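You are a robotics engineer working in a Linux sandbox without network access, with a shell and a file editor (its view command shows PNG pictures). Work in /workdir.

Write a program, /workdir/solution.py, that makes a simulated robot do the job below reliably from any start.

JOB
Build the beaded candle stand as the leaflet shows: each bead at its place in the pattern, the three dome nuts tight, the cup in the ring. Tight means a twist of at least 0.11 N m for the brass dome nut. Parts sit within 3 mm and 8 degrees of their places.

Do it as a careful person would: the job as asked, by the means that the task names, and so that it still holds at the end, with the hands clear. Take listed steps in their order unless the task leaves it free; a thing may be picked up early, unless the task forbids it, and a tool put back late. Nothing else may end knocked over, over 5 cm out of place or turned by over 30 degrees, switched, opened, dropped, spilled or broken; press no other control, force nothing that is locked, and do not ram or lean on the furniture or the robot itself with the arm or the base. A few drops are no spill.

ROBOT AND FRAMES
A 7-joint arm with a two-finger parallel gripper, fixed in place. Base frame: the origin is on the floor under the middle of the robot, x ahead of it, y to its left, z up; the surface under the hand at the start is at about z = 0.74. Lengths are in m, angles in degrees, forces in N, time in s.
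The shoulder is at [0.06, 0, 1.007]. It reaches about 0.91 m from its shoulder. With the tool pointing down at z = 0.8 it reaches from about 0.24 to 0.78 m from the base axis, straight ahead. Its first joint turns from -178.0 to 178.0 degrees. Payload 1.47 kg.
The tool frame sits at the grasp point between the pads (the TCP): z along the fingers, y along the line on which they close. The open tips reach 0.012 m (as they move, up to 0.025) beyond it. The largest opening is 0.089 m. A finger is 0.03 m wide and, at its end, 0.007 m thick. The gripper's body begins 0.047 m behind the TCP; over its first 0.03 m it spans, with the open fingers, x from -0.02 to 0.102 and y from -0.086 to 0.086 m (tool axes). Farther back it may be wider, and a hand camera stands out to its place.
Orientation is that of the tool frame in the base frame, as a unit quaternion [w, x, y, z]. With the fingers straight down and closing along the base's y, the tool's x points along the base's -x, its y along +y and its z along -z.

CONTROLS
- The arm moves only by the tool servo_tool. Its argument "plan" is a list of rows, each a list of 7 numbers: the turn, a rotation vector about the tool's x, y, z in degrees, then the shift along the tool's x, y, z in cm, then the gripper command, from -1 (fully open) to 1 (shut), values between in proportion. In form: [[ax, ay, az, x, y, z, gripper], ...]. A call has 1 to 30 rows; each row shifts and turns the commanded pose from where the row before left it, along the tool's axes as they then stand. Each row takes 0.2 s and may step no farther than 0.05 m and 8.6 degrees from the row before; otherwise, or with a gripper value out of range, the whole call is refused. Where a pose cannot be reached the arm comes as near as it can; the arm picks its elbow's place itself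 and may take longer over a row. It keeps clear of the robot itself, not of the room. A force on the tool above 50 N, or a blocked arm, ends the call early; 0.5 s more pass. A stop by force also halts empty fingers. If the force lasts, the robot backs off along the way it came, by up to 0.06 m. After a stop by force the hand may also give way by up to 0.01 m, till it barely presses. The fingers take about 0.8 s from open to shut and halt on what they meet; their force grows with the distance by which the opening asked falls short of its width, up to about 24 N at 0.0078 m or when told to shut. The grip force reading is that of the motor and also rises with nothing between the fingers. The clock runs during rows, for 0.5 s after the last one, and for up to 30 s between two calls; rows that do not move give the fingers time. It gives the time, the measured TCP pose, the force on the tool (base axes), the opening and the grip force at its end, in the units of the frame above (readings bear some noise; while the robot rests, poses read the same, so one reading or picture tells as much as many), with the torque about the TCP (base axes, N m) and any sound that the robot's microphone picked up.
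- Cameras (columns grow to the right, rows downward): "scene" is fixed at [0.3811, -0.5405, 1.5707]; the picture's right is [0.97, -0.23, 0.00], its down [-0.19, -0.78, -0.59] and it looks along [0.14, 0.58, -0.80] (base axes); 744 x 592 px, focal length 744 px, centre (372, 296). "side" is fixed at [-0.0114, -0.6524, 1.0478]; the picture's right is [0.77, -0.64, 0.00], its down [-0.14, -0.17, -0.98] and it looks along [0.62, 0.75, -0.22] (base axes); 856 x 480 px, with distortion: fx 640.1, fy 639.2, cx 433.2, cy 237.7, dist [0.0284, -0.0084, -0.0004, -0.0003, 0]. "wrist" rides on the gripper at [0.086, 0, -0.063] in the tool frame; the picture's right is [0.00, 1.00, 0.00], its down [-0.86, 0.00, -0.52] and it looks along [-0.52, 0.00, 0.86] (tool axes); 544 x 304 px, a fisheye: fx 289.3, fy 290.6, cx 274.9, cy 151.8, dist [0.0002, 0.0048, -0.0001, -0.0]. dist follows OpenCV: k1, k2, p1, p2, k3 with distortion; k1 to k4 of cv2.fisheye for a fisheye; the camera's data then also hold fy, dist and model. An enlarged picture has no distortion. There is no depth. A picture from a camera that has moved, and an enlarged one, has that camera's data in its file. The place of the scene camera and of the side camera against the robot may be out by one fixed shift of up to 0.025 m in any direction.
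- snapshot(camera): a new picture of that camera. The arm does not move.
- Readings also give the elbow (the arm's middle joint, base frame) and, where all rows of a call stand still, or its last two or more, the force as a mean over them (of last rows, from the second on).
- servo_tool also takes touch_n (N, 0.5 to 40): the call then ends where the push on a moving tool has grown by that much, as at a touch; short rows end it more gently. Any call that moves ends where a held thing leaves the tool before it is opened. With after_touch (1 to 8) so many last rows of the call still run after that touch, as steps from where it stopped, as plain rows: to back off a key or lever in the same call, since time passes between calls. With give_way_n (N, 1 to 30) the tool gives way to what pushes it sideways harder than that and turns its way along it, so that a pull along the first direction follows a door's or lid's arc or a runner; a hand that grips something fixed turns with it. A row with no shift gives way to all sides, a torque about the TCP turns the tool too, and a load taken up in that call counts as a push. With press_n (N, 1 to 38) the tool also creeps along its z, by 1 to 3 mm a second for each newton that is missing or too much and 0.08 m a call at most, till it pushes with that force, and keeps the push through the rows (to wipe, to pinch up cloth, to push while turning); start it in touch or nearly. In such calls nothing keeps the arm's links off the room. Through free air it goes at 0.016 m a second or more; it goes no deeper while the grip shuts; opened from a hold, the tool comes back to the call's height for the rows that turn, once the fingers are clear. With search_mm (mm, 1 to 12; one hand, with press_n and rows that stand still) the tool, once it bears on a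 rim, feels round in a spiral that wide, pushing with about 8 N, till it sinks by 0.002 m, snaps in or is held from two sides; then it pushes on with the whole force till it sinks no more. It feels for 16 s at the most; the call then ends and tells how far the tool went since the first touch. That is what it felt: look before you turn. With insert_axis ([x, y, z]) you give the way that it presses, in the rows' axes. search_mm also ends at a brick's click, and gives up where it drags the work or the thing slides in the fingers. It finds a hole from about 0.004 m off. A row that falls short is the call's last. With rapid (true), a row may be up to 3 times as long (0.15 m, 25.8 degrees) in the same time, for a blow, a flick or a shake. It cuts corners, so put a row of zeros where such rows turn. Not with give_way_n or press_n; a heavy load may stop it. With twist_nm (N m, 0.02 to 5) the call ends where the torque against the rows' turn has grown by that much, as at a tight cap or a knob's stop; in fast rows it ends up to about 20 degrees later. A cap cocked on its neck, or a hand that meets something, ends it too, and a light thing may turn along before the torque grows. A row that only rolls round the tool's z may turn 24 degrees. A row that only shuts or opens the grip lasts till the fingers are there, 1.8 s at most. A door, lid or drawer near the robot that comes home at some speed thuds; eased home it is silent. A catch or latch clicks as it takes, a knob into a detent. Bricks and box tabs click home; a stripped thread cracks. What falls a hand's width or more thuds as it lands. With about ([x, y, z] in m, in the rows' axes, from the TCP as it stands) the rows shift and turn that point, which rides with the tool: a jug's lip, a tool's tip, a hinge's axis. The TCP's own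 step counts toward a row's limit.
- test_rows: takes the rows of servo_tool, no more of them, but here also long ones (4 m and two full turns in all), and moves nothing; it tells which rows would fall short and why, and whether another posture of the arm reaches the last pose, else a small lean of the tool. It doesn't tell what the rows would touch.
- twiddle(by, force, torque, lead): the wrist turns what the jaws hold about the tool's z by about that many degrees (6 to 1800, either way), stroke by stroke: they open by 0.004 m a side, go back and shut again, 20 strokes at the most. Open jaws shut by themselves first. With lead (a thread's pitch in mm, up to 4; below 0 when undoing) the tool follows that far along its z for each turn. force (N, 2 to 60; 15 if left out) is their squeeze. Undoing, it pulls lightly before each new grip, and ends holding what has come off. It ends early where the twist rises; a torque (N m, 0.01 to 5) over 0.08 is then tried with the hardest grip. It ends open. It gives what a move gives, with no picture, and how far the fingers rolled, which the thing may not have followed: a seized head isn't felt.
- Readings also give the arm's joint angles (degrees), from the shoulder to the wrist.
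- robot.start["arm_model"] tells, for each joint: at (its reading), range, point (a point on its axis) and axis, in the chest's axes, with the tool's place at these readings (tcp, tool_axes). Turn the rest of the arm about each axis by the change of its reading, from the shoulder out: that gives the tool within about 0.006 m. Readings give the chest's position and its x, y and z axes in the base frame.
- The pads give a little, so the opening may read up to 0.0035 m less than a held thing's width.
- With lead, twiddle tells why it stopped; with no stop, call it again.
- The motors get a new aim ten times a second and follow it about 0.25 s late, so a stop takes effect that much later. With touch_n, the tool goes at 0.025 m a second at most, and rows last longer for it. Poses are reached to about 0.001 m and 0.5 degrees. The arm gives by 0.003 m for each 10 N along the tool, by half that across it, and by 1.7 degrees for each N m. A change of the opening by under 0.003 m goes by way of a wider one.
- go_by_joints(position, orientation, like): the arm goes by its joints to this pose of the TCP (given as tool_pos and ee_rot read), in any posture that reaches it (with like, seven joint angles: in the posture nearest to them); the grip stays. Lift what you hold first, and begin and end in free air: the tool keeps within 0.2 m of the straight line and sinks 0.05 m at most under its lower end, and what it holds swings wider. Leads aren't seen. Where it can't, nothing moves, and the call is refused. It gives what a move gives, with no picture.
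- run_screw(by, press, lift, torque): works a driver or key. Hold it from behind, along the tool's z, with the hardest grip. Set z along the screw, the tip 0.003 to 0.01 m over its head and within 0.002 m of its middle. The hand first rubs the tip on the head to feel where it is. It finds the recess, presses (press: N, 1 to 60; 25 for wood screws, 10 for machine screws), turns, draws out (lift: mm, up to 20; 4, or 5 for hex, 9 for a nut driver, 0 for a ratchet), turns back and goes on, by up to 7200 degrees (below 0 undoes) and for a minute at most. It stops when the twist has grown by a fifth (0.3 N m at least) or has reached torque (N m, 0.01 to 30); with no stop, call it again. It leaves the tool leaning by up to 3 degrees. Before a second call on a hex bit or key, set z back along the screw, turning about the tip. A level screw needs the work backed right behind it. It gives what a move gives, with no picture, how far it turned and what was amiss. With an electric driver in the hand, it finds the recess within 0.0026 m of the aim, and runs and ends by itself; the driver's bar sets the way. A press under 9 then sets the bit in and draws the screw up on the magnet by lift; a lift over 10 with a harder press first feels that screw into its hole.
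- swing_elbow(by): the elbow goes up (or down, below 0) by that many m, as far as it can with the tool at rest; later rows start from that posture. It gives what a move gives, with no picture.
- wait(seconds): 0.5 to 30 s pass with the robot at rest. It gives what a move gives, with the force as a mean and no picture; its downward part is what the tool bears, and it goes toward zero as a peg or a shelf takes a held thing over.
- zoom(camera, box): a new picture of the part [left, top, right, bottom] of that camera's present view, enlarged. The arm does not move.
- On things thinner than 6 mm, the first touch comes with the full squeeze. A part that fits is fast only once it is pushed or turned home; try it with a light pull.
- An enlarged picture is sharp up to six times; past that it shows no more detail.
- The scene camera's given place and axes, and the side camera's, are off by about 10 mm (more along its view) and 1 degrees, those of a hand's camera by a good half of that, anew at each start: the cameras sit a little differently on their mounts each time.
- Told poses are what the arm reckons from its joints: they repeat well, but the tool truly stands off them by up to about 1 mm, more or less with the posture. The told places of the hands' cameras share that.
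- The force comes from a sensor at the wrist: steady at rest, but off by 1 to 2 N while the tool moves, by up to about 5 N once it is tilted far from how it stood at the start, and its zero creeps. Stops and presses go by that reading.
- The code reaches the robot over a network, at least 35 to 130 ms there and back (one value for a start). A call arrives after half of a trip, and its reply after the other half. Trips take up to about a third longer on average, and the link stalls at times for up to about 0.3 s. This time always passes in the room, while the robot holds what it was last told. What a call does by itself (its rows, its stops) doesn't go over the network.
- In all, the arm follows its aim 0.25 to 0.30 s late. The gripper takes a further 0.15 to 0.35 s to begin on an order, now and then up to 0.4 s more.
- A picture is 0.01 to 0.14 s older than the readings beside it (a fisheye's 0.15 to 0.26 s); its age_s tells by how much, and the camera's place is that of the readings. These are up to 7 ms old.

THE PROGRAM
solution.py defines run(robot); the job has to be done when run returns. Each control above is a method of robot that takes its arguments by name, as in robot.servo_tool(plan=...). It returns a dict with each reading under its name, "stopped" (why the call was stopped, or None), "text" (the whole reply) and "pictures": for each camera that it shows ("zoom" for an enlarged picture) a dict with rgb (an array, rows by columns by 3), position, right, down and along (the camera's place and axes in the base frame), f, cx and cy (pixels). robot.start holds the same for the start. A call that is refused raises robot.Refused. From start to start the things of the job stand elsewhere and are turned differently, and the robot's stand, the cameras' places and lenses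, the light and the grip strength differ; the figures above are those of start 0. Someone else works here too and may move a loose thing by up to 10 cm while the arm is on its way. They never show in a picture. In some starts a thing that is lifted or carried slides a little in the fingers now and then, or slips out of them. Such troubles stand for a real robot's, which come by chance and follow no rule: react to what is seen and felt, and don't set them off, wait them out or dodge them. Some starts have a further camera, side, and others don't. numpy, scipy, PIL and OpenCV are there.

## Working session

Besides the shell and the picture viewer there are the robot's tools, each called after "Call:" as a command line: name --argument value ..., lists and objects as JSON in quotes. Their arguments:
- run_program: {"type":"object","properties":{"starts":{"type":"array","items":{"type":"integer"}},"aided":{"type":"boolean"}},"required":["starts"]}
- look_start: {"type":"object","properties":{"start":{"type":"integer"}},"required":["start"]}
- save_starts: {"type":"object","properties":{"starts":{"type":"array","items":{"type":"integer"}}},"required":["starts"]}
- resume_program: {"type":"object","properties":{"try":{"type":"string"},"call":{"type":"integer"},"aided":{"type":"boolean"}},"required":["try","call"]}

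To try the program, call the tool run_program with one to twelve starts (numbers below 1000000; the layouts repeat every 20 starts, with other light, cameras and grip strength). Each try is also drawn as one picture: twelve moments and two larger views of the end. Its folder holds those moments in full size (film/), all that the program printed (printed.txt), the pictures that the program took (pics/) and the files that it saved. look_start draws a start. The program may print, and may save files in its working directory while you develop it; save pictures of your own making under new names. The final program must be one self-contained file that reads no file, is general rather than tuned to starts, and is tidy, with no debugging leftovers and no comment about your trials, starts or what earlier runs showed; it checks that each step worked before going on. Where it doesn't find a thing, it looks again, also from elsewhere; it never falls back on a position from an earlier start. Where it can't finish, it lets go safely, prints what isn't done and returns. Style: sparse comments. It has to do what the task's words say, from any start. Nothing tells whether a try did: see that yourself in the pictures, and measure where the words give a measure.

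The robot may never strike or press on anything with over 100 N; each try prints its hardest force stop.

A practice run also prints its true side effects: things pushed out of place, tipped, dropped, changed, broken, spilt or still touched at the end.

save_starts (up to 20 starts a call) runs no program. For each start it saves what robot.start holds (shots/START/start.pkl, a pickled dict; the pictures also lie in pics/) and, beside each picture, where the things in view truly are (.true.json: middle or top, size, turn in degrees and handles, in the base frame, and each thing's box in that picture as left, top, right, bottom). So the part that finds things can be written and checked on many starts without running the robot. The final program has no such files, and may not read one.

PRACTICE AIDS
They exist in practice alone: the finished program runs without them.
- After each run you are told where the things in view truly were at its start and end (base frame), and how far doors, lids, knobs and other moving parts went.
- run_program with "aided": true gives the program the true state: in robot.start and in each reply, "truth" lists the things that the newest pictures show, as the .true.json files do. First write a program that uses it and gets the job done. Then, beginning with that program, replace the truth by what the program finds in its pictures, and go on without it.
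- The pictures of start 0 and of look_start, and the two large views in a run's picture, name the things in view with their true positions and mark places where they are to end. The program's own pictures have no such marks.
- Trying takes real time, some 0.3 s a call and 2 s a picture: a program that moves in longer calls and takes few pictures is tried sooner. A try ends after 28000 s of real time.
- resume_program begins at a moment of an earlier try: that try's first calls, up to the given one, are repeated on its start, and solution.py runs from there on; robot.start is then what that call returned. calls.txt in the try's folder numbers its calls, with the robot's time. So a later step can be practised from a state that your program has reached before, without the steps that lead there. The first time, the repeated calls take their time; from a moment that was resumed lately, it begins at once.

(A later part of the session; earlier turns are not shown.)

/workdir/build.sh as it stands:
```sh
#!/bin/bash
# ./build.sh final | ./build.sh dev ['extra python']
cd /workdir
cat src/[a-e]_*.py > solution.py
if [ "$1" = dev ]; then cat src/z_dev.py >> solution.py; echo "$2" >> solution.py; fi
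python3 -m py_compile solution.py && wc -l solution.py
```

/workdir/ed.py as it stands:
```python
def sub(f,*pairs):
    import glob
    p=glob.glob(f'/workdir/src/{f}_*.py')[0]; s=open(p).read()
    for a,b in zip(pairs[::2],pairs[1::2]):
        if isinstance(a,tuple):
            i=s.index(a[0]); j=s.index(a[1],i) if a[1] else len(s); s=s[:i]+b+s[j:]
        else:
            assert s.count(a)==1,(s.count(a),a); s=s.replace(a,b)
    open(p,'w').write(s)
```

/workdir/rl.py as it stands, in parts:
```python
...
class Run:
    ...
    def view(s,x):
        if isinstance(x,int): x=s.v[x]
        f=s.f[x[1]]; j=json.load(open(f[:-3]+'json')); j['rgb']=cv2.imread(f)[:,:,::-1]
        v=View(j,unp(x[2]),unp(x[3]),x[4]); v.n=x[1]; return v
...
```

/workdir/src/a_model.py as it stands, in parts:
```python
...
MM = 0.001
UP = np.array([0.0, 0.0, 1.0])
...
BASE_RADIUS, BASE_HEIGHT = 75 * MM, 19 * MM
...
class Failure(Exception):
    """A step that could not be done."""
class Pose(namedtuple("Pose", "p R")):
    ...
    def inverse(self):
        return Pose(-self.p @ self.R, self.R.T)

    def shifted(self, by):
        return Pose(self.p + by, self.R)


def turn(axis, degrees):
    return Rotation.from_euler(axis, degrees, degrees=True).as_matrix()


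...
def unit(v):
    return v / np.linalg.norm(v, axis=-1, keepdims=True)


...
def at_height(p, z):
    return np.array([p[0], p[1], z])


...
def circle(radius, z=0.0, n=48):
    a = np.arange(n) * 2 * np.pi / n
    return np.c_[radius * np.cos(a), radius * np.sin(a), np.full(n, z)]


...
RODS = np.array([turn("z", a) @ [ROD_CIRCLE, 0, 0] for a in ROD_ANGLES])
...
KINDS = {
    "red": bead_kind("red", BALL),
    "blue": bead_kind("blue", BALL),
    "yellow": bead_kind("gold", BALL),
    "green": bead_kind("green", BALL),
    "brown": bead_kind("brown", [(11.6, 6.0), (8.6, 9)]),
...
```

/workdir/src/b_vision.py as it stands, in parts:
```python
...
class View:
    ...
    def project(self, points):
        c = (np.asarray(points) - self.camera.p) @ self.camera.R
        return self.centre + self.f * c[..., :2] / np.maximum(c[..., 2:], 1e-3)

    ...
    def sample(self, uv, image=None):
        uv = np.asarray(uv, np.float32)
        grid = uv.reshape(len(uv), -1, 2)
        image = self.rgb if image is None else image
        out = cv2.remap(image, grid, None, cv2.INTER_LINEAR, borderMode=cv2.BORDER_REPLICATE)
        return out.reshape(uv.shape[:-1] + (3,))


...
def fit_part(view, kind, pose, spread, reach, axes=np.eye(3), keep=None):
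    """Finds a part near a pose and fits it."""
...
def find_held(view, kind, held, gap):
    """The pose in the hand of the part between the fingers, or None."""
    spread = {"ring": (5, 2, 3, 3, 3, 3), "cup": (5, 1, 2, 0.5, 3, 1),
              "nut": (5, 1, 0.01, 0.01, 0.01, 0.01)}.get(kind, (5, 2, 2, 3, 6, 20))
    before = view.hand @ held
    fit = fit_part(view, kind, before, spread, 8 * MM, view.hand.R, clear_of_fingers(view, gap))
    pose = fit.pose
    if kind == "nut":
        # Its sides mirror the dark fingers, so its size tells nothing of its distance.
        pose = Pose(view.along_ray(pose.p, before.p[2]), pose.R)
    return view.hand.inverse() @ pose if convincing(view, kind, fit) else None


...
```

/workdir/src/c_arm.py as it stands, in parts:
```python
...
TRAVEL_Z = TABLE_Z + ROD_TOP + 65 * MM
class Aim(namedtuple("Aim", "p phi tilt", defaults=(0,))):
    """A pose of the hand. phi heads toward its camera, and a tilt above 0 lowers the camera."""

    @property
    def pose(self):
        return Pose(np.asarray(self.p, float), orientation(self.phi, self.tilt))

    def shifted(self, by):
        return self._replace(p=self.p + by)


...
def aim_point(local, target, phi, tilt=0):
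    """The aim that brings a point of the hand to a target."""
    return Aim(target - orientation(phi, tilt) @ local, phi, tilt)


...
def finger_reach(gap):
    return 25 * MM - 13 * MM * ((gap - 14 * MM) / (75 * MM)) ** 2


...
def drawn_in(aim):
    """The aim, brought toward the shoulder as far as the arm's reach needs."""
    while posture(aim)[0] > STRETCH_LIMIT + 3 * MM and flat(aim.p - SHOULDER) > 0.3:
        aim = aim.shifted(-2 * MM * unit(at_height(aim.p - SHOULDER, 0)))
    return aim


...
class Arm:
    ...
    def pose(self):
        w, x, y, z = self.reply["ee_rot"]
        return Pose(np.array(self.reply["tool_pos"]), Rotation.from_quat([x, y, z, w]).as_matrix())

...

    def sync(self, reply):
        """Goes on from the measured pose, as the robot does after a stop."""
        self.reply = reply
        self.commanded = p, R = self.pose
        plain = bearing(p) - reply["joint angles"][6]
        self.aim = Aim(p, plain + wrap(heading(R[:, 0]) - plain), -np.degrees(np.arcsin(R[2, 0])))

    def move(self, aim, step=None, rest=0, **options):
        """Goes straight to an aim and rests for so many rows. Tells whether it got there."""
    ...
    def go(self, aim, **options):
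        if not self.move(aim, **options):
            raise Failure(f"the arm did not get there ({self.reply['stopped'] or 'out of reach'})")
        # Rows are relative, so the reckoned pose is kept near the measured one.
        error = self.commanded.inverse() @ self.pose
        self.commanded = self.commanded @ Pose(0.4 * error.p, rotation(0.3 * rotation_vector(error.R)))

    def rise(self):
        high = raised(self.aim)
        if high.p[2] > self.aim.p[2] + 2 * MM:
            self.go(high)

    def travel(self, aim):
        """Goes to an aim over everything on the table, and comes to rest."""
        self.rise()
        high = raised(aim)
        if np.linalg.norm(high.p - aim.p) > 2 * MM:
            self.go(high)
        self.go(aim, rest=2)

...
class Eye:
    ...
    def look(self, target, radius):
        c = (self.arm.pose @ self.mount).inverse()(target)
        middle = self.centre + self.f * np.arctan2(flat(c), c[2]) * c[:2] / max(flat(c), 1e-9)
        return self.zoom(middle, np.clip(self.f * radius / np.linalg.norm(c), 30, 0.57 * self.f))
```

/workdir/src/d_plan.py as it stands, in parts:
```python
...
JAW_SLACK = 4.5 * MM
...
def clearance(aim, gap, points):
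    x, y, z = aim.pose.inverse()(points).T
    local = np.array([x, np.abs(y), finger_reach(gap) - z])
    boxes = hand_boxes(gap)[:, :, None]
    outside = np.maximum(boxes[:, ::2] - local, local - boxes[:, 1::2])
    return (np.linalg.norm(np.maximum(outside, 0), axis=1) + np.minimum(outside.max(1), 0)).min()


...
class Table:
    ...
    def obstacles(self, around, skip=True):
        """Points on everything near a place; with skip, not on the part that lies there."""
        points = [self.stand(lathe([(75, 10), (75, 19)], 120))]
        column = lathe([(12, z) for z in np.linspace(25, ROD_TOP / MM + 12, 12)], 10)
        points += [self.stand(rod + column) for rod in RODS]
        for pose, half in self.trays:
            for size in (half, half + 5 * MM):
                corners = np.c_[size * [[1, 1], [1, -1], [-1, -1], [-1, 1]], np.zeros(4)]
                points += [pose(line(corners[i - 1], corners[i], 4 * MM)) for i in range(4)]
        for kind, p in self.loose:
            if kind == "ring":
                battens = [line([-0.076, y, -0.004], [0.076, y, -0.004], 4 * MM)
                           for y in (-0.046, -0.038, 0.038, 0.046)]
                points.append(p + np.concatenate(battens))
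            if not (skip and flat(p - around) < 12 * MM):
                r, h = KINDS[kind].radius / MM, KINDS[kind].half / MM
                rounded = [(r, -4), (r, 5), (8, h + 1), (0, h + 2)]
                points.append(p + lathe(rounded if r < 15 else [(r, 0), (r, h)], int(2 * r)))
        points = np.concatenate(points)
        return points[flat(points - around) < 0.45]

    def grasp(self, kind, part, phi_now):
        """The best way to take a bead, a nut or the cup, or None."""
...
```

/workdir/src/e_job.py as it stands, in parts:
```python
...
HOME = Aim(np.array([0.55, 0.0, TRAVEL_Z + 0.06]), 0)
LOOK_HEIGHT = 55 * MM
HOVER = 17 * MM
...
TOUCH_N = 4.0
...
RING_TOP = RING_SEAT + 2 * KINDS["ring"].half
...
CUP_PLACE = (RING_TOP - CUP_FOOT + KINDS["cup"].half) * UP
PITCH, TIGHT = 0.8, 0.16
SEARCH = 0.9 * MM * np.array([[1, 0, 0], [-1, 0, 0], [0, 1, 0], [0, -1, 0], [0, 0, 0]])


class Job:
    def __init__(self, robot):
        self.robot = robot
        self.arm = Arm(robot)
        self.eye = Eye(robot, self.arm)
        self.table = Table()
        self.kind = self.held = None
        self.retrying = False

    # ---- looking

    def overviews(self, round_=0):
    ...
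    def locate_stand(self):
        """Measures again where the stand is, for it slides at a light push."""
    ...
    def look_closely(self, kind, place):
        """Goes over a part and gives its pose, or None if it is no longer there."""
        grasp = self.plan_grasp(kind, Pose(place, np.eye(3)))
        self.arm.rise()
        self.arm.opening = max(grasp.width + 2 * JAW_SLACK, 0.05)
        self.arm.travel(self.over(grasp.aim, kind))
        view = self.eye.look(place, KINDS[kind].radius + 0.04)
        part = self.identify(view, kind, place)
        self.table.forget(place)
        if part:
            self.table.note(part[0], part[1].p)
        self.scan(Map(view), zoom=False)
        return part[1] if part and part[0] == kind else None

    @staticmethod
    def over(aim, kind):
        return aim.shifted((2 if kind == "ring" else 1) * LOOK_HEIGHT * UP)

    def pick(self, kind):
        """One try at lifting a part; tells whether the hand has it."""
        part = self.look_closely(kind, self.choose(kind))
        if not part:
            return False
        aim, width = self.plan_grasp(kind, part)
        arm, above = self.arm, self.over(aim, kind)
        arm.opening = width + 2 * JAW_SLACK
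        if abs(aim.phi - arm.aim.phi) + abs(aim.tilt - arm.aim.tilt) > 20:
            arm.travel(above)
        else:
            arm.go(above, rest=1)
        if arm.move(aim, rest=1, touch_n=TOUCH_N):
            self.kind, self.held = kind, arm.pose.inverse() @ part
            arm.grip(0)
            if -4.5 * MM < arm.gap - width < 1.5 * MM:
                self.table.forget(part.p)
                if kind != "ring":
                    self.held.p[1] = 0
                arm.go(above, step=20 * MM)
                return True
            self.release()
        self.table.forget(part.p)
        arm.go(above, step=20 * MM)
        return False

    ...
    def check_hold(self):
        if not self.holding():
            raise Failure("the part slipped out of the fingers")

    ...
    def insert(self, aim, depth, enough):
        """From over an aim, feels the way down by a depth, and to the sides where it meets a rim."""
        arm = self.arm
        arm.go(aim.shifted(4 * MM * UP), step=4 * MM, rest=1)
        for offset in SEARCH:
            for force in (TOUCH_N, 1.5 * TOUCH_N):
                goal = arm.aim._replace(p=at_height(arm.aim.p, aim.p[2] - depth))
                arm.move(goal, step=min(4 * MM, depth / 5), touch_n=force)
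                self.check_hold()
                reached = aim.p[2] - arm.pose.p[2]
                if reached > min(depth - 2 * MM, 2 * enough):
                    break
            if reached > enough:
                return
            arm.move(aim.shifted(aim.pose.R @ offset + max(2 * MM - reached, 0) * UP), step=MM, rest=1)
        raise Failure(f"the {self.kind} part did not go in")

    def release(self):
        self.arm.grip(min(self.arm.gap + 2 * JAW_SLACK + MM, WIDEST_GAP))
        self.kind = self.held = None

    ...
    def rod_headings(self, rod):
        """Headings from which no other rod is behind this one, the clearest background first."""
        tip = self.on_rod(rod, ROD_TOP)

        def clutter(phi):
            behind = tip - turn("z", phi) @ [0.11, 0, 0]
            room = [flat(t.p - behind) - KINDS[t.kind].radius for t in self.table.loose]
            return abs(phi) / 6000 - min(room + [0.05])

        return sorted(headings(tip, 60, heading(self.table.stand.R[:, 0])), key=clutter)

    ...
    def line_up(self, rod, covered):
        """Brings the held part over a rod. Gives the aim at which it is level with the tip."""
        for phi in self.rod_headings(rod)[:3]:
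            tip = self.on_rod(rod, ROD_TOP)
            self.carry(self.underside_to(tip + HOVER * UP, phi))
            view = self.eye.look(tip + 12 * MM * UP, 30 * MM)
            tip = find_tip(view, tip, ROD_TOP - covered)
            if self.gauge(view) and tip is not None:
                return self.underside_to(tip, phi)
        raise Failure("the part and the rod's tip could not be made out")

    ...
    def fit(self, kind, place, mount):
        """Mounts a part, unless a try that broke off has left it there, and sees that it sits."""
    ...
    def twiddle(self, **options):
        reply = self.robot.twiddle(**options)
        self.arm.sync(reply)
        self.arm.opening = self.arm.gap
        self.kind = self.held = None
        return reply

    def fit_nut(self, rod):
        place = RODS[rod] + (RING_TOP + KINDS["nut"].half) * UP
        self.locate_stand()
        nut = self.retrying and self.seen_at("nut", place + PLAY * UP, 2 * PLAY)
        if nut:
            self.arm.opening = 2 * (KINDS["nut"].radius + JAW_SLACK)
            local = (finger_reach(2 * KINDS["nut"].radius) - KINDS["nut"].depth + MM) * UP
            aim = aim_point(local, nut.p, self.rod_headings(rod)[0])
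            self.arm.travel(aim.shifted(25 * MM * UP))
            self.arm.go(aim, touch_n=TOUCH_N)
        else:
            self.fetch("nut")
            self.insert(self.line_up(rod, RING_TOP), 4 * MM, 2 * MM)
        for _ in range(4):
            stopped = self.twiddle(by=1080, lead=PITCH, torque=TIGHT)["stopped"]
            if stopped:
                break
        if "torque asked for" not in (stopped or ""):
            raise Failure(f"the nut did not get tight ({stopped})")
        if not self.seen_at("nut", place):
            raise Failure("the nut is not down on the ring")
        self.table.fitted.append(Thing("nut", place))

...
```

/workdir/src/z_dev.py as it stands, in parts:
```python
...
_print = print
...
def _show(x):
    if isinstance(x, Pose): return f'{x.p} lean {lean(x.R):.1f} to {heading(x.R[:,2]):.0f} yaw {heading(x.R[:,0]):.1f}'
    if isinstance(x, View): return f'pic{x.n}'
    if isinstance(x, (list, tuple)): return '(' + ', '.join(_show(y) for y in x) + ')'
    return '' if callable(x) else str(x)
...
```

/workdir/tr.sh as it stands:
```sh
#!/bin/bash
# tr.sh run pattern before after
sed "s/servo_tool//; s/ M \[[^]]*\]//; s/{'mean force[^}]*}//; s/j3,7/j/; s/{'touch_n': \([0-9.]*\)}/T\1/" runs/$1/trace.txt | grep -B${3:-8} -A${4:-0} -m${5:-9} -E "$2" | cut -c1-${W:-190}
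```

```bash
cd /workdir && head -12 runs/015_start25/printed.txt | cut -c1-150; tail -62 runs/015_start25/trace.txt | sed "s/{'mean force[^}]*}//" | cut -c1-170 | head -40; grep -n twiddle runs/014_start25/trace.txt | cut -c1-400
```

```text
The stand is built.
[ 0.6041 -0.0699  0.74  ] lean 0.0 to 50 yaw -2.7
bore [ 0.6051 -0.0705  0.857 ]
[ 0.0001 -0.0001  0.0254] lean 179.7 to -30 yaw -91.4
Aim(p=array([ 0.6051, -0.0705,  0.8994]), phi=np.float64(27.257760031667843), tilt=0)
== (0, 0) None 1221.6 [-0.2 -0.5  3.9] [0.4, -0.3, -1.3] None
touch 1223.6 [  0.2  -0.5 -12.1] [0.2, 0.1, 0.3] None
up 1226.8 [-0.2 -0.3 30.5] [0.5, -0.1, -1.2] None
[ 0.0001 -0.0001  0.0254] lean 179.6 to -23 yaw -91.4
== (1.5, 0) {'press_n': 8, 'search_mm': 3} 1229.0 [ 1.3 -0.1  3.9] [0.2, -0.1, -1.2] None
touch 1230.5 [ 1.1 -0.3 -1. ] [-0.7, -0.1, -0.8] stopped in row 4: the force on the tool changed by as much as was asked; the commanded pose now lies 
press 1233.8 [ -1.    0.  -12.3] [0.0, 0.0, 0.2] stopped in row 10: it sank and bears again, or is held from two sides; the commanded pose is now the 
500 servo_tool 8  t 1248.9 [0.6011, -0.0694, 0.8996] phi 27.2 tilt 0.3 F [0.5, 0.4, -1.3] M [-0.06, 0.05, -0.02] gap 0.0524 20.4 j3,7 -0.5 -34.7  
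501 servo_tool 7 {'touch_n': 4} t 1250.4 [0.6026, -0.0698, 0.8977] phi 27.2 tilt -0.0 F [0.8, -0.8, -0.8] M [0.01, 0.01, -0.01] gap 0.0524 20.2 j3,7 -0.6 -34.7 stopped in
502 servo_tool 10 {'press_n': 8, 'search_mm': 4} t 1269.0 [0.601, -0.0721, 0.8859] phi 26.8 tilt -0.8 F [8.9, -4.2, 7.2] M [-0.2, -0.37, 0.04] gap 0.0512 18.7 j3,7 -0.7 -
503 servo_tool 13 {'touch_n': 8} t 1272.2 [0.5959, -0.0689, 0.922] phi 26.7 tilt -0.1 F [-0.1, -0.1, -1.6] M [0.02, -0.03, -0.01] gap 0.0512 18.4 j3,7 -0.3 -35.0  
   find_held (pic504, cup, [-0.0001 -0.0001  0.025 ] lean 179.7 to 40 yaw -91.2) -> [ 0.0003 -0.0001  0.0228] lean 179.7 to -142 yaw -91.5 [0.64 0.79]
505 servo_tool 7  t 1274.2 [0.606, -0.0701, 0.9032] phi 27.3 tilt 0.1 F [0.4, 0.2, -1.3] M [-0.03, 0.05, -0.01] gap 0.0512 18.8 j3,7 -0.4 -34.6  
506 servo_tool 7 {'touch_n': 4} t 1276.0 [0.6051, -0.0716, 0.8954] phi 27.2 tilt 0.1 F [-0.6, -0.2, -0.8] M [-0.02, 0.04, -0.01] gap 0.0512 18.7 j3,7 -0.4 -34.7 stopped i
507 servo_tool 10 {'press_n': 8, 'search_mm': 3} t 1282.3 [0.6032, -0.0723, 0.8842] phi 28.1 tilt -0.9 F [-0.1, -0.1, 0.1] M [0.0, 0.02, -0.01] gap 0.0512 18.0 j3,7 -0.1 
508 servo_tool 14 {'touch_n': 8} t 1285.7 [0.6028, -0.0724, 0.9296] phi 28.1 tilt -0.9 F [0.1, 0.0, -1.9] M [0.0, 0.0, -0.01] gap 0.0512 18.3 j3,7 -0.2 -36.2  
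   find_held (pic509, cup, [ 0.0003 -0.0001  0.0228] lean 179.7 to -142 yaw -91.5) -> [ 0.0002 -0.0001  0.0223] lean 178.8 to -5 yaw -91.4 [0.66 0.81]
510 servo_tool 7  t 1287.8 [0.4394, -0.0805, 0.9299] phi 20.0 tilt -0.8 F [0.0, 0.4, -1.6] M [-0.04, 0.0, -0.01] gap 0.0512 18.5 j3,7 -2.4 -31.9  
511 servo_tool 8  t 1290.0 [0.4395, -0.0802, 0.8049] phi 20.0 tilt -0.9 F [0.0, 0.2, -1.8] M [-0.04, -0.01, -0.02] gap 0.0512 18.4 j3,7 -2.8 -33.2  
512 servo_tool 9 {'touch_n': 4.0} t 1292.4 [0.4401, -0.0804, 0.7798] phi 20.0 tilt -0.9 F [0.4, -0.2, -1.5] M [0.02, 0.04, 0.0] gap 0.0512 18.7 j3,7 -2.7 -33.7  
513 servo_tool 1  t 1293.5 [0.4401, -0.0804, 0.7799] phi 20.0 tilt -0.9 F [0.1, -0.1, -0.9] M [0.02, 0.0, -0.01] gap 0.0616 0.1 j3,7 -2.7 -33.7  
514 servo_tool 4  t 1294.9 [0.44, -0.0804, 0.8107] phi 20.0 tilt -1.1 F [0.5, -0.1, -0.5] M [0.0, 0.03, -0.01] gap 0.0616 0.1 j3,7 -2.9 -33.1  
515 servo_tool 4  t 1296.3 [0.4385, -0.0805, 0.9303] phi 20.0 tilt -1.1 F [0.0, -0.3, -0.5] M [0.04, -0.03, -0.02] gap 0.0616 0.0 j3,7 -2.9 -31.9  
516 servo_tool 12  t 1299.3 [0.6038, -0.0498, 0.9498] phi 90.0 tilt -0.1 F [-0.2, -0.2, -1.0] M [0.03, -0.04, -0.02] gap 0.0616 0.0 j3,7 0.2 -95.2  
   find_stand  -> [ 0.6045 -0.0731  0.74  ] lean 0.0 to 35 yaw -4.8 [0.53 0.   0.   0.   0.81]
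518 servo_tool 5  t 1301.2 [0.5746, -0.1155, 0.9298] phi 55.0 tilt -0.1 F [0.2, 0.3, -1.1] M [-0.05, 0.02, -0.02] gap 0.0295 0.0 j3,7 -5.8 -68.9  
519 servo_tool 3  t 1302.3 [0.5752, -0.1157, 0.91] phi 55.1 tilt -0.1 F [0.4, -0.1, -0.5] M [0.02, 0.05, -0.02] gap 0.0295 0.0 j3,7 -5.7 -69.1  
520 servo_tool 1 {'touch_n': 4.0} t 1303.9 [0.5747, -0.1159, 0.8854] phi 55.1 tilt -0.1 F [0.3, -0.1, -0.5] M [0.02, 0.04, -0.02] gap 0.0295 0.2 j3,7 -5.6 -69.3  
521 servo_tool 1  t 1305.3 [0.5742, -0.1157, 0.8852] phi 55.1 tilt -0.1 F [-1.7, 0.1, -0.5] M [0.12, 0.08, -0.04] gap 0.0208 20.5 j3,7 -5.6 -69.3  
522 servo_tool 4  t 1306.7 [0.5742, -0.1157, 0.8851] phi 55.1 tilt -0.1 F [-2.0, 0.5, -0.4] M [0.06, 0.07, -0.03] gap 0.0208 21.3 j3,7 -5.6 -69.3  
523 servo_tool 4  t 1308.0 [0.5742, -0.1158, 0.8851] phi 53.2 tilt 0.1 F [-3.1, 1.1, -0.2] M [0.12, 0.14, 0.03] gap 0.0208 20.4 j3,7 -5.9 -67.3  
524 servo_tool 4  t 1309.4 [0.5742, -0.1158, 0.8851] phi 51.4 tilt 0.1 F [-3.2, 1.2, -0.3] M [0.02, -0.01, 0.04] gap 0.0208 21.0 j3,7 -6.1 -65.7  
525 servo_tool 4  t 1310.8 [0.5742, -0.1157, 0.885] phi 49.6 tilt 0.3 F [-3.4, 1.5, 0.1] M [0.07, 0.11, 0.04] gap 0.0204 20.8 j3,7 -6.3 -63.6  
526 servo_tool 4  t 1312.2 [0.5742, -0.1157, 0.8849] phi 47.4 tilt 0.4 F [-3.1, 1.5, -0.2] M [0.06, 0.15, 0.05] gap 0.0208 20.9 j3,7 -6.6 -61.4  
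527 servo_tool 4  t 1313.6 [0.574, -0.1155, 0.8846] phi 45.3 tilt 0.1 F [-4.0, 1.1, 0.1] M [-0.06, 0.11, 0.08] gap 0.0208 21.2 j3,7 -6.8 -59.6  
528 servo_tool 4  t 1315.0 [0.574, -0.1155, 0.8846] phi 43.2 tilt 0.2 F [-3.8, 1.6, 0.0] M [0.1, 0.04, 0.12] gap 0.0208 21.2 j3,7 -7.0 -57.5  
529 servo_tool 4  t 1316.3 [0.5742, -0.1153, 0.8846] phi 41.2 tilt 0.2 F [-3.1, 1.3, -0.3] M [0.09, 0.08, 0.07] gap 0.0208 20.3 j3,7 -7.2 -55.5  
530 servo_tool 1  t 1317.7 [0.5751, -0.1159, 0.8847] phi 41.3 tilt 0.1 F [-0.2, -0.2, -0.8] M [0.03, -0.05, -0.01] gap 0.0307 0.1 j3,7 -7.3 -55.4  
531 servo_tool 2  t 1318.6 [0.5737, -0.1153, 0.9303] phi 41.3 tilt 0.2 F [-0.1, 0.0, -0.5] M [0.01, -0.04, -0.02] gap 0.0307 0.2 j3,7 -7.3 -55.0  
532 servo_tool 7  t 1321.1 [0.583, -0.0265, 0.9301] phi -4.8 tilt -0.1 F [-0.2, -0.4, -0.4] M [0.06, -0.05, -0.01] gap 0.0293 0.0 j3,7 -7.5 0.7  
533 servo_tool 3  t 1322.3 [0.5826, -0.0266, 0.9107] phi -4.8 tilt -0.1 F [-0.2, -0.1, -0.8] M [0.0, -0.04, -0.02] gap 0.0293 0.0 j3,7 -7.4 0.5  
534 servo_tool 1 {'touch_n': 4.0} t 1323.9 [0.5827, -0.0257, 0.885] phi -4.8 tilt -0.1 F [0.2, -0.2, -0.4] M [0.02, 0.02, -0.01] gap 0.0293 0.0 j3,7 -7.2 0.3  
535 servo_tool 1  t 1325.1 [0.5826, -0.0254, 0.8851] phi -4.7 tilt -0.1 F [-0.3, 0.7, -0.1] M [0.03, -0.02, -0.06] gap 0.0208 21.2 j3,7 -7.2 0.3  
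536 servo_tool 4  t 1326.5 [0.5826, -0.0254, 0.8851] phi -4.8 tilt -0.1 F [-0.3, 0.9, -0.4] M [0.02, -0.02, -0.04] gap 0.0208 21.2 j3,7 -7.2 0.3  
537 servo_tool 4  t 1327.8 [0.5823, -0.0254, 0.8851] phi -6.8 tilt -0.1 F [-0.7, 0.6, -0.8] M [-0.04, -0.05, 0.05] gap 0.0208 21.1 j3,7 -7.4 2.2  
538 servo_tool 4  t 1329.2 [0.5824, -0.0254, 0.8851] phi -8.9 tilt -0.1 F [0.1, -0.1, -0.6] M [0.13, 0.0, -0.01] gap 0.0208 20.6 j3,7 -7.7 4.3  
539 servo_tool 4  t 1330.6 [0.5824, -0.0254, 0.8851] phi -10.9 tilt -0.1 F [0.1, -0.3, -0.8] M [0.11, 0.0, -0.02] gap 0.0208 21.3 j3,7 -7.9 6.1  
436:407 twiddle 0 {'by': 1080, 'lead': 0.8, 'torque': 0.16} t 645.8 [0.58, -0.1144, 0.8945] phi 163.6 tilt 0.6 F [0.0, -0.4, -0.8] M [0.06, -0.02, 0.0] gap 0.0316 0.0 j3,7 -32.1 175.1  {'mean force': [0.01, -0.16, -0.76], 'fingers rolled': 1040.0, 'strokes': 7}
437:408 twiddle 0 {'by': 1080, 'lead': 0.8, 'torque': 0.16} t 685.3 [0.5819, -0.1151, 0.8966] phi 3.1 tilt 0.1 F [0.6, -0.3, 0.2] M [-0.05, -0.09, 0.0] gap 0.0139 20.0 j3,7 -5.7 -17.7 the grip shut on nothing {'mean force': [1.05, -0.58, 1.11], 'fingers rolled': 340.0, 'strokes': 3}
447:417 twiddle 0 {'by': 1080, 'lead': 0.8, 'torque': 0.16} t 761.7 [0.5764, -0.1152, 0.884] phi 162.4 tilt -0.5 F [-0.4, -0.2, -0.7] M [0.04, -0.08, 0.0] gap 0.0319 0.1 j3,7 -33.7 175.4  {'mean force': [-0.45, -0.11, -0.61], 'fingers rolled': 1040.0, 'strokes': 7}
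448:418 twiddle 0 {'by': 1080, 'lead': 0.8, 'torque': 0.16} t 825.6 [0.5759, -0.115, 0.8826] phi -59.7 tilt 0.4 F [0.1, -0.2, -1.1] M [0.03, 0.01, -0.01] gap 0.0319 0.0 j3,7 -12.5 43.7 the twist at the wrist rose to the torque asked for {'mean force': [0.04, -0.3, -0.85], 'fingers rolled': 638.0, 'strokes': 7}
475:443 twiddle 0 {'by': 1080, 'lead': 0.8, 'torque': 0.16} t 921.4 [0.5798, -0.0239, 0.8869] phi -163.9 tilt 0.5 F [-0.2, -1.0, -0.5] M [0.15, -0.04, 0.0] gap 0.0316 0.1 j3,7 -20.8 156.7  {'mean force': [-0.02, -0.75, -0.75], 'fingers rolled': 1060.0, 'strokes': 7}
476:444 twiddle 0 {'by': 1080, 'lead': 0.8, 'torque': 0.16} t 981.3 [0.5799, -0.0235, 0.8848] phi -164.4 tilt 0.4 F [0.3, -0.6, -0.4] M [0.09, 0.02, 0.0] gap 0.0316 0.0 j3,7 -19.7 157.7  {'mean force': [0.33, -0.67, -0.74], 'fingers rolled': 900.0, 'strokes': 6}
477:445 twiddle 0 {'by': 1080, 'lead': 0.8, 'torque': 0.16} t 1014.3 [0.5797, -0.0236, 0.8843] phi 25.7 tilt -0.3 F [0.0, -0.3, -0.7] M [0.04, -0.01, -0.01] gap 0.0316 0.1 j3,7 1.8 -27.6 the twist at the wrist rose to the torque asked for {'mean force': [0.12, -0.44, -0.83], 'fingers rolled': 207.0, 'strokes': 4}
498:464 twiddle 0 {'by': 1080, 'lead': 0.8, 'torque': 0.16} t 1103.1 [0.656, -0.0725, 0.8876] phi 176.9 tilt 0.0 F [0.9, -0.1, -0.6] M [0.01, 0.12, -0.01] gap 0.0319 0.0 j3,7 -32.4 164.8  {'mean force': [0.59, -0.17, -0.6], 'fingers rolled': 1080.0, 'strokes': 7}
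499:465 twiddle 0 {'by': 1080, 'lead': 0.8, 'torque': 0.16} t 1163.3 [0.6563, -0.0726, 0.8852] phi 165.9 tilt -0.8 F [0.4, -0.2, -0.7] M [0.02, 0.05, -0.01] gap 0.0319 0.1 j3,7 -34.3 174.8  {'mean force': [0.48, -0.01, -0.76], 'fingers rolled': 910.0, 'strokes': 6}
500:466 twiddle 0 {'by': 1080, 'lead': 0.8, 'torque': 0.16} t 1195.6 [0.6566, -0.0728, 0.8848] phi -27.5 tilt 0.2 F [0.8, -0.2, -0.9] M [0.03, 0.1, -0.01] gap 0.0316 0.0 j3,7 -5.5 18.7 the twist at the wrist rose to the torque asked for {'mean force': [0.71, -0.14, -0.81], 'fingers rolled': 173.0, 'strokes': 4}
```

```bash
cd /workdir && cat > tmp/x4.py <<'E'
RESUME=("014_start25",21)
STOP=21
def teeth(s,rod,phi):
    a=s.arm
    due=s.table.stand(RODS[rod] + (RING_TOP + KINDS["nut"].half) * UP)
    a.travel(aim_point([0.07,0,0],at_height(due,TRAVEL_Z),phi))
    v=s.eye.look(due,0.02)
    p=fit_part(v,'nut',Pose(due,np.eye(3)),(3,3,.01,.01,.01,.01),8*MM).pose.p
    g=sum(v.sample(v.project(p+circle(r*MM,1.0*MM,360))).sum(1) for r in (9.0,9.3,9.6))
    F=np.fft.rfft(np.log(g)); k=np.abs(F[12:30]).argmax()+12
    return k,round(-np.degrees(np.angle(F[20]))/20,1),p.round(4)
def AFTER(s):
    a=s.arm
    s.locate_stand(); _print(_show(s.table.stand))
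    def grip(rod):
        nut=s.table.stand(RODS[rod] + (RING_TOP + KINDS["nut"].half) * UP)
        a.opening = 2 * (KINDS["nut"].radius + JAW_SLACK)
        local = (finger_reach(2 * KINDS["nut"].radius) - KINDS["nut"].depth + MM) * UP
        aim = aim_point(local, nut, 0)
        a.travel(aim.shifted(25 * MM * UP)); a.go(aim, touch_n=TOUCH_N); a.grip(0)
    rod=1
    _print(teeth(s,rod,0))
    for tw in (0.08,0.11,0.15,0.2):
        grip(rod)
        r=s.robot.servo_tool(plan=[[0,0,1,0,0,0,1]]*30,twist_nm=tw); a.sync(r)
        M=[s.robot.wait(seconds=0.5)['ft_torque'][2] for _ in range(6)]
        _print(tw,round(a.aim.phi,1),r['ft_torque'][2],M,(r['stopped'] or '')[:30]); s.release(); a.rise()
        t=teeth(s,rod,0); s.locate_stand(); _print('   ',t,_show(s.table.stand))
    rod=2
    _print(teeth(s,rod,0))
    for tw in (0.16,0.16,0.2,0.25,0.3,0.5):
        grip(rod)
        r=s.twiddle(by=60,lead=PITCH,torque=tw)
        _print(tw,r['fingers rolled'],r['strokes'],r['stopped']); a.rise()
        t=teeth(s,rod,0); s.locate_stand(); _print('   ',t,_show(s.table.stand))
E
./build.sh dev "$(cat tmp/x4.py)"
```

```text
1581 solution.py
```

Call:
resume_program --try "014_start25" --call 469

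```text
start 25: the program ran to its end; ended at 1459 s after 136 calls; force stops 0; side effects: none; picture: runs/016_start25/film.png
truly, at the start (base frame, m): brown wooden bead middle [0.745, 0.094, 0.757], turned -10.0 degrees; brown wooden bead middle [0.433, 0.191, 0.749], turned -162.0 degrees; brown wooden bead middle [0.632, 0.135, 0.757], turned -90.0 degrees; red round bead middle [0.578, 0.078, 0.757], turned -90.0 degrees; yellow round bead middle [0.508, 0.21, 0.757], turned -67.0 degrees; blue round bead middle [0.578, 0.192, 0.757], turned -90.0 degrees; blue round bead middle [0.706, 0.204, 0.757], turned -33.0 degrees; red round bead middle [0.757, 0.149, 0.757], turned 18.0 degrees; yellow round bead middle [0.401, 0.125, 0.749], turned -82.0 degrees; yellow round bead middle [0.578, 0.135, 0.757], turned -90.0 degrees; blue round bead middle [0.749, 0.317, 0.749], turned 122.0 degrees; red round bead middle [0.686, 0.078, 0.757], turned -90.0 degrees; white faceted bead middle [0.621, 0.05, 0.757], turned -68.0 degrees; white faceted bead middle [0.686, 0.135, 0.757], turned -90.0 degrees; white faceted bead middle [0.651, 0.298, 0.749], turned -17.0 degrees; wooden top ring middle [0.692, -0.27, 0.762], turned -90.0 degrees
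truly, at the end (base frame, m): brown wooden bead middle [0.657, -0.073, 0.768], turned -169.0 degrees; brown wooden bead middle [0.577, -0.114, 0.768], turned -140.0 degrees; brown wooden bead middle [0.581, -0.024, 0.768], turned -95.0 degrees; red round bead middle [0.657, -0.073, 0.786], turned -93.0 degrees; yellow round bead middle [0.577, -0.115, 0.804], turned -129.0 degrees; blue round bead middle [0.576, -0.115, 0.786], turned -60.0 degrees; blue round bead middle [0.657, -0.073, 0.804], turned 54.0 degrees; red round bead middle [0.577, -0.115, 0.822], turned 146.0 degrees; yellow round bead middle [0.581, -0.024, 0.786], turned -13.0 degrees; yellow round bead middle [0.657, -0.073, 0.822], turned -92.0 degrees; blue round bead middle [0.581, -0.024, 0.822], turned -140.0 degrees; red round bead middle [0.581, -0.025, 0.804], turned -33.0 degrees; white faceted bead middle [0.577, -0.115, 0.84], turned -130.0 degrees; wooden top ring middle [0.605, -0.071, 0.853], turned -93.0 degrees; brass candle cup middle [0.559, -0.215, 0.765], turned -83.0 degrees; brass dome nut middle [0.581, -0.025, 0.866], turned 134.0 degrees
The stand is built.
[ 0.6043 -0.07    0.74  ] lean 0.0 to 47 yaw -2.8
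(np.int64(20), np.float32(0.6), array([ 0.5799, -0.024 ,  0.8663]))
0.08 -1.0 -0.1 [-0.02, -0.01, 0.0, -0.02, 0.0, 0.0] stopped in row 3: the torque g
    (np.int64(20), np.float32(0.8), array([ 0.5799, -0.0242,  0.8665])) [ 0.6042 -0.0702  0.74  ] lean 0.0 to 52 yaw -2.6
0.11 -0.7 -0.12 [-0.05, -0.04, -0.07, -0.06, -0.05, 0.03] stopped in row 3: the torque g
    (np.int64(20), np.float32(1.0), array([ 0.58  , -0.0241,  0.866 ])) [ 0.6046 -0.0699  0.74  ] lean 0.0 to 48 yaw -2.4
0.15 -15.7 0.01 [-0.02, -0.01, 0.01, 0.03, -0.03, -0.01] stopped in row 17: the torque 
    (np.int64(20), np.float32(-0.0), array([ 0.5803, -0.0244,  0.866 ])) [ 0.6043 -0.0701  0.74  ] lean 0.0 to 61 yaw -2.9
0.2 -30.0 0.07 [0.03, 0.05, -0.01, 0.0, -0.02, -0.01] 
    (np.int64(20), np.float32(-1.4), array([ 0.5802, -0.024 ,  0.8663])) [ 0.6043 -0.0702  0.74  ] lean 0.0 to 58 yaw -2.6
(np.int64(20), np.float32(6.6), array([ 0.6559, -0.0725,  0.8662]))
0.16 2.0 2 the twist at the wrist rose to the torque asked for
    (np.int64(20), np.float32(5.8), array([ 0.6556, -0.0726,  0.8665])) [ 0.6046 -0.07    0.74  ] lean 0.0 to 52 yaw -2.5
0.16 1.0 2 the twist at the wrist rose to the torque asked for
    (np.int64(20), np.float32(5.8), array([ 0.656 , -0.072 ,  0.8662])) [ 0.6045 -0.07    0.74  ] lean 0.0 to 54 yaw -2.8
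0.2 60.0 3 None
    (np.int64(20), np.float32(4.5), array([ 0.6559, -0.0723,  0.8662])) [ 0.6045 -0.0697  0.74  ] lean 0.0 to 48 yaw -2.4
0.25 60.0 1 None
    (np.int64(20), np.float32(3.8), array([ 0.656 , -0.0726,  0.8662])) [ 0.6046 -0.0698  0.74  ] lean 0.0 to 49 yaw -2.7
0.3 60.0 1 None
    (np.int64(20), np.float32(3.1), array([ 0.6562, -0.0725,  0.8662])) [ 0.6048 -0.0696  0.74  ] lean 0.0 to 49 yaw -2.7
0.5 60.0 1 None
    (np.int64(20), np.float32(2.8), array([ 0.6564, -0.0722,  0.8662])) [ 0.6048 -0.0698  0.74  ] lean 0.0 to 54 yaw -2.7
```

```bash
cd /workdir; python3 - <<'E'
s=open('/workdir/tmp/x4.py').read()
s=s.replace('"014_start25",21','"014_start24",19').replace('STOP=21','STOP=19')
s=s[:s.index('    rod=1')]+'''    rod=0
    def rep():
        a.rise(); t=teeth(s,rod,0); y=[(q['centre'],q['yaw']) for q in (s.robot.truth or []) if 'nut' in q['name'] and q['centre'][2]>.85]; s.locate_stand(); _print('   ',t[1],y,_show(s.table.stand))
    rep()
    grip(rod); r=s.twiddle(by=-60,force=60); _print('undo',r['fingers rolled'],r['strokes'],r['stopped']); rep()
    for tw in (0.04,0.06,0.08,0.1,0.12,0.14,0.16,0.18,0.2):
        grip(rod)
        r=s.twiddle(by=90 if tw<.15 else 15,lead=PITCH,torque=tw)
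        _print(tw,r['fingers rolled'],r['strokes'],(r['stopped'] or '')[-25:]); rep()
    for tw in (0.3,0.5):
        grip(rod)
        r=s.twiddle(by=15,force=60,torque=tw)
        _print(tw,r['fingers rolled'],r['strokes'],r['stopped'],[l for l in r['text'].split('\\n') if 'sound' in l]); rep()
'''
open('/workdir/tmp/x5.py','w').write(s)
E
./build.sh dev "$(cat tmp/x5.py)"; grep -h -o "gap 0.02[0-9]* [12][0-9]\.[0-9]" runs/01[24]_start*/trace.txt | awk '{print int($3)}' | sort -n | uniq -c
```

```text
1579 solution.py
    109 20
     62 21
     53 22
     31 23
    108 25
    184 26
    670 27
    449 28
```

Call:
resume_program --try "014_start24" --call 495 --aided true

```text
start 24: the program ran to its end; ended at 1168 s after 130 calls; force stops 0; side effects: none; picture: runs/017_start24/film.png
truly, at the start (base frame, m): brown wooden bead middle [0.753, 0.027, 0.757], turned 8.0 degrees; brown wooden bead middle [0.524, 0.085, 0.757], turned -90.0 degrees; brown wooden bead middle [0.632, 0.085, 0.757], turned -90.0 degrees; red round bead middle [0.578, 0.028, 0.757], turned -90.0 degrees; yellow round bead middle [0.383, 0.176, 0.749], turned 119.0 degrees; blue round bead middle [0.578, 0.142, 0.757], turned -90.0 degrees; blue round bead middle [0.686, 0.126, 0.757], turned -22.0 degrees; red round bead middle [0.757, 0.1, 0.757], turned 99.0 degrees; yellow round bead middle [0.434, 0.087, 0.749], turned 84.0 degrees; yellow round bead middle [0.578, 0.085, 0.757], turned -90.0 degrees; blue round bead middle [0.744, 0.171, 0.758], turned -11.0 degrees; red round bead middle [0.686, 0.028, 0.757], turned -90.0 degrees; white faceted bead middle [0.628, 0.005, 0.757], turned -70.0 degrees; white faceted bead middle [0.686, 0.085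, 0.757], turned -90.0 degrees; white faceted bead middle [0.577, 0.198, 0.749], turned -131.0 degrees; wooden top ring middle [0.692, -0.32, 0.762], turned -90.0 degrees
truly, at the end (base frame, m): brown wooden bead middle [0.656, -0.122, 0.768], turned -135.0 degrees; brown wooden bead middle [0.579, -0.167, 0.768], turned -147.0 degrees; brown wooden bead middle [0.578, -0.077, 0.768], turned -40.0 degrees; red round bead middle [0.656, -0.122, 0.786], turned -163.0 degrees; yellow round bead middle [0.656, -0.122, 0.822], turned -168.0 degrees; blue round bead middle [0.579, -0.167, 0.786], turned -60.0 degrees; blue round bead middle [0.656, -0.121, 0.804], turned 51.0 degrees; red round bead middle [0.578, -0.167, 0.822], turned 40.0 degrees; yellow round bead middle [0.578, -0.077, 0.786], turned 22.0 degrees; yellow round bead middle [0.578, -0.167, 0.804], turned -145.0 degrees; blue round bead middle [0.578, -0.077, 0.822], turned -178.0 degrees; red round bead middle [0.578, -0.077, 0.804], turned -31.0 degrees; white faceted bead middle [0.578, -0.167, 0.84], turned 142.0 degrees; white faceted bead middle [0.578, -0.077, 0.84], turned -34.0 degrees; white faceted bead middle [0.656, -0.122, 0.84], turned -39.0 degrees; wooden top ring middle [0.605, -0.122, 0.853], turned -90.0 degrees
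The stand is built.
[ 0.6057 -0.1213  0.74  ] lean 0.0 to 125 yaw -0.6
    -1.9 [] [ 0.605  -0.1213  0.74  ] lean 0.0 to 111 yaw 0.3
undo -60.0 1 None
    4.2 [] [ 0.6049 -0.1213  0.74  ] lean 0.0 to 105 yaw 0.3
0.04 17.0 2 e to the torque asked for
    0.7 [] [ 0.605  -0.1214  0.74  ] lean 0.0 to 97 yaw 0.3
0.06 2.0 2 e to the torque asked for
    -9.0 [] [ 0.6046 -0.1214  0.74  ] lean 0.0 to 101 yaw 0.1
0.08 2.0 2 e to the torque asked for
    0.4 [] [ 0.6049 -0.1216  0.74  ] lean 0.0 to 96 yaw 0.1
0.1 2.0 2 e to the torque asked for
    -3.6 [] [ 0.6048 -0.1215  0.74  ] lean 0.0 to 93 yaw 0.1
0.12 2.0 2 e to the torque asked for
    -5.6 [] [ 0.6046 -0.1217  0.74  ] lean 0.0 to 90 yaw 0.1
0.14 2.0 2 e to the torque asked for
    6.0 [] [ 0.6047 -0.1216  0.74  ] lean 0.1 to 86 yaw 0.1
0.16 2.0 2 e to the torque asked for
    1.5 [] [ 0.6043 -0.1216  0.74  ] lean 0.1 to 83 yaw 0.1
0.18 15.0 1 
    0.8 [] [ 0.6043 -0.1217  0.74  ] lean 0.1 to 80 yaw -0.0
0.2 15.0 1 
    0.6 [] [ 0.6046 -0.1216  0.74  ] lean 0.1 to 76 yaw -0.0
0.3 15.0 1 None []
    0.4 [] [ 0.6043 -0.122   0.74  ] lean 0.1 to 83 yaw -0.2
0.5 15.0 1 None []
    0.1 [] [ 0.6041 -0.122   0.74  ] lean 0.1 to 89 yaw -0.1
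```

```bash
cd /workdir; python3 - <<'E'
from ed import sub
sub('b',('    pose = fit.pose\n    if kind == "nut":','    return view.hand.inverse() @ pose'),'''    pose = fit.pose
    if kind == "nut":
        # Its sides mirror the dark fingers, so its size tells nothing of its distance.
        ray = unit(pose.p - view.camera.p)
        pose = pose.shifted(ray * (ray @ (before.p - pose.p)))
''')
sub('d','''        points += [self.stand(rod + column) for rod in RODS]
''','''        points += [self.stand(rod + column) for rod in RODS]
        for kind, p in self.fitted:
            if kind == "ring":
                heights = np.linspace(BASE_HEIGHT, p[2] + KINDS[kind].half, 8)
                points += [self.stand(circle(KINDS[kind].radius + 2 * MM, z, 90)) for z in heights]
''')
sub('e','PITCH, TIGHT = 0.8, 0.16','PITCH, TIGHT = 0.8, 0.145',
('SEARCH = ','\n\n\nclass Job'),'''SEARCH = [turn("z", angle) @ [radius * MM, 0, 0]
          for radius in (0.9, 1.8) for angle in (180, 0, 120, 300, 60, 240)]''',
'LOOK_HEIGHT = 55 * MM','LOOK_HEIGHT, LOOK_GAP = 55 * MM, 50 * MM\nPAD_CREEP = 0.8 * MM',
'max(grasp.width + 2 * JAW_SLACK, 0.05)','max(grasp.width + 2 * JAW_SLACK, LOOK_GAP)',
('    @staticmethod\n    def over','    def pick'),'''    def over(self, aim, kind):
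        """An aim above a grasp from which the part is seen between the fingers."""
        obstacles = self.table.obstacles(aim.p)
        aim = drawn_in(aim.shifted((2 if kind == "ring" else 1) * LOOK_HEIGHT * UP))
        while clearance(aim, self.arm.opening, obstacles) < 8 * MM:
            aim = drawn_in(aim.shifted(5 * MM * UP))
        return aim

''',
'''                    self.held.p[1] = 0
''','''                    self.held.p[1] = 0
                if kind == "nut":
                    self.held.p[2] -= PAD_CREEP
''',
('        for offset in SEARCH:','        raise Failure(f"the {self.kind} part did not go in")'),'''        centre, deepest = aim, -np.inf
        for offset in SEARCH:
            for force in (TOUCH_N, 1.5 * TOUCH_N):
                goal = arm.aim._replace(p=at_height(arm.aim.p, aim.p[2] - depth))
                arm.move(goal, step=min(4 * MM, depth / 6), touch_n=force)
                self.check_hold()
                reached = aim.p[2] - arm.pose.p[2]
                if reached > min(depth - 4 * MM, 2 * enough):
                    break
            if reached > enough:
                return
            if reached > deepest + 0.5 * MM:
                centre, deepest = aim._replace(p=arm.pose.p), reached
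            arm.move(centre.shifted(aim.pose.R @ offset + 2.5 * MM * UP), step=MM, rest=1)
''',
'self.insert(self.line_up(rod, RING_TOP), 4 * MM, 2 * MM)','self.insert(self.line_up(rod, RING_TOP), 5.8 * MM, 1.8 * MM)',
('        for phi in self.rod_headings(rod)[:3]:','            tip = self.on_rod'),'''        for count in range(4):
            if count == 1:
                self.locate_stand()
            phi = self.rod_headings(rod)[max(count - 1, 0)]
''')
sub('c',('    @property\n    def force','    def sync'),'')
E
grep -n "force" src/e_job.py | head; W=200 ./tr.sh 014_start24 "slipped" 7 1; W=200 ./tr.sh 012_start22 "slipped" 7 1;  grep -h "^##" runs/01[24]_start*/trace.txt | sed 's/.*: //' | sort | uniq -c
```

```text
239:            for force in (TOUCH_N, 1.5 * TOUCH_N):
241:                arm.move(goal, step=min(4 * MM, depth / 6), touch_n=force)
      6 ## The stand is built.
      2 blue bead on the front left rod; yellow bead on the back rod; white bead on the front right rod; white bead on the front left rod; white bead on the back rod; ring; dome nut on the front right rod; dome nut on the front left rod; dome nut on the back rod; cup
      1 blue bead on the front right rod; yellow bead on the front left rod; red bead on the back rod; yellow bead on the front right rod; red bead on the front left rod; blue bead on the back rod; red bead on the front right rod; blue bead on the front left rod; yellow bead on the back rod; white bead on the front right rod; white bead on the front left rod; white bead on the back rod; ring; dome nut on the front right rod; dome nut on the front left rod; dome nut on the back rod; cup
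      1 brown bead on the back rod; blue bead on the front right rod; yellow bead on the front left rod; red bead on the back rod; yellow bead on the front right rod; red bead on the front left rod; blue bead on the back rod; red bead on the front right rod; blue bead on the front left rod; yellow bead on the back rod; white bead on the front right rod; white bead on the front left rod; white bead on the back rod; ring; dome nut on the front right rod; dome nut on the front left rod; dome nut on the back rod; cup
      5 no ring part is in sight
      1 red bead on the front right rod; blue bead on the front left rod; yellow bead on the back rod; white bead on the front right rod; white bead on the front left rod; white bead on the back rod; ring; dome nut on the front right rod; dome nut on the front left rod; dome nut on the back rod; cup
      1 ring; dome nut on the front right rod; dome nut on the front left rod; dome nut on the back rod; cup
     19 the arm did not get there (out of reach)
     20 the arm fell short
      1 the blue part did not go in
      6 the cup part did not go in
      2 the held thing left the tool; the commanded pose is now the measured one)
      1 the nut did not get tight (the grip shut on nothing)
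      1 the part is not at its place
      1 the part sits askew in the fingers
      1 the red part did not go in
```

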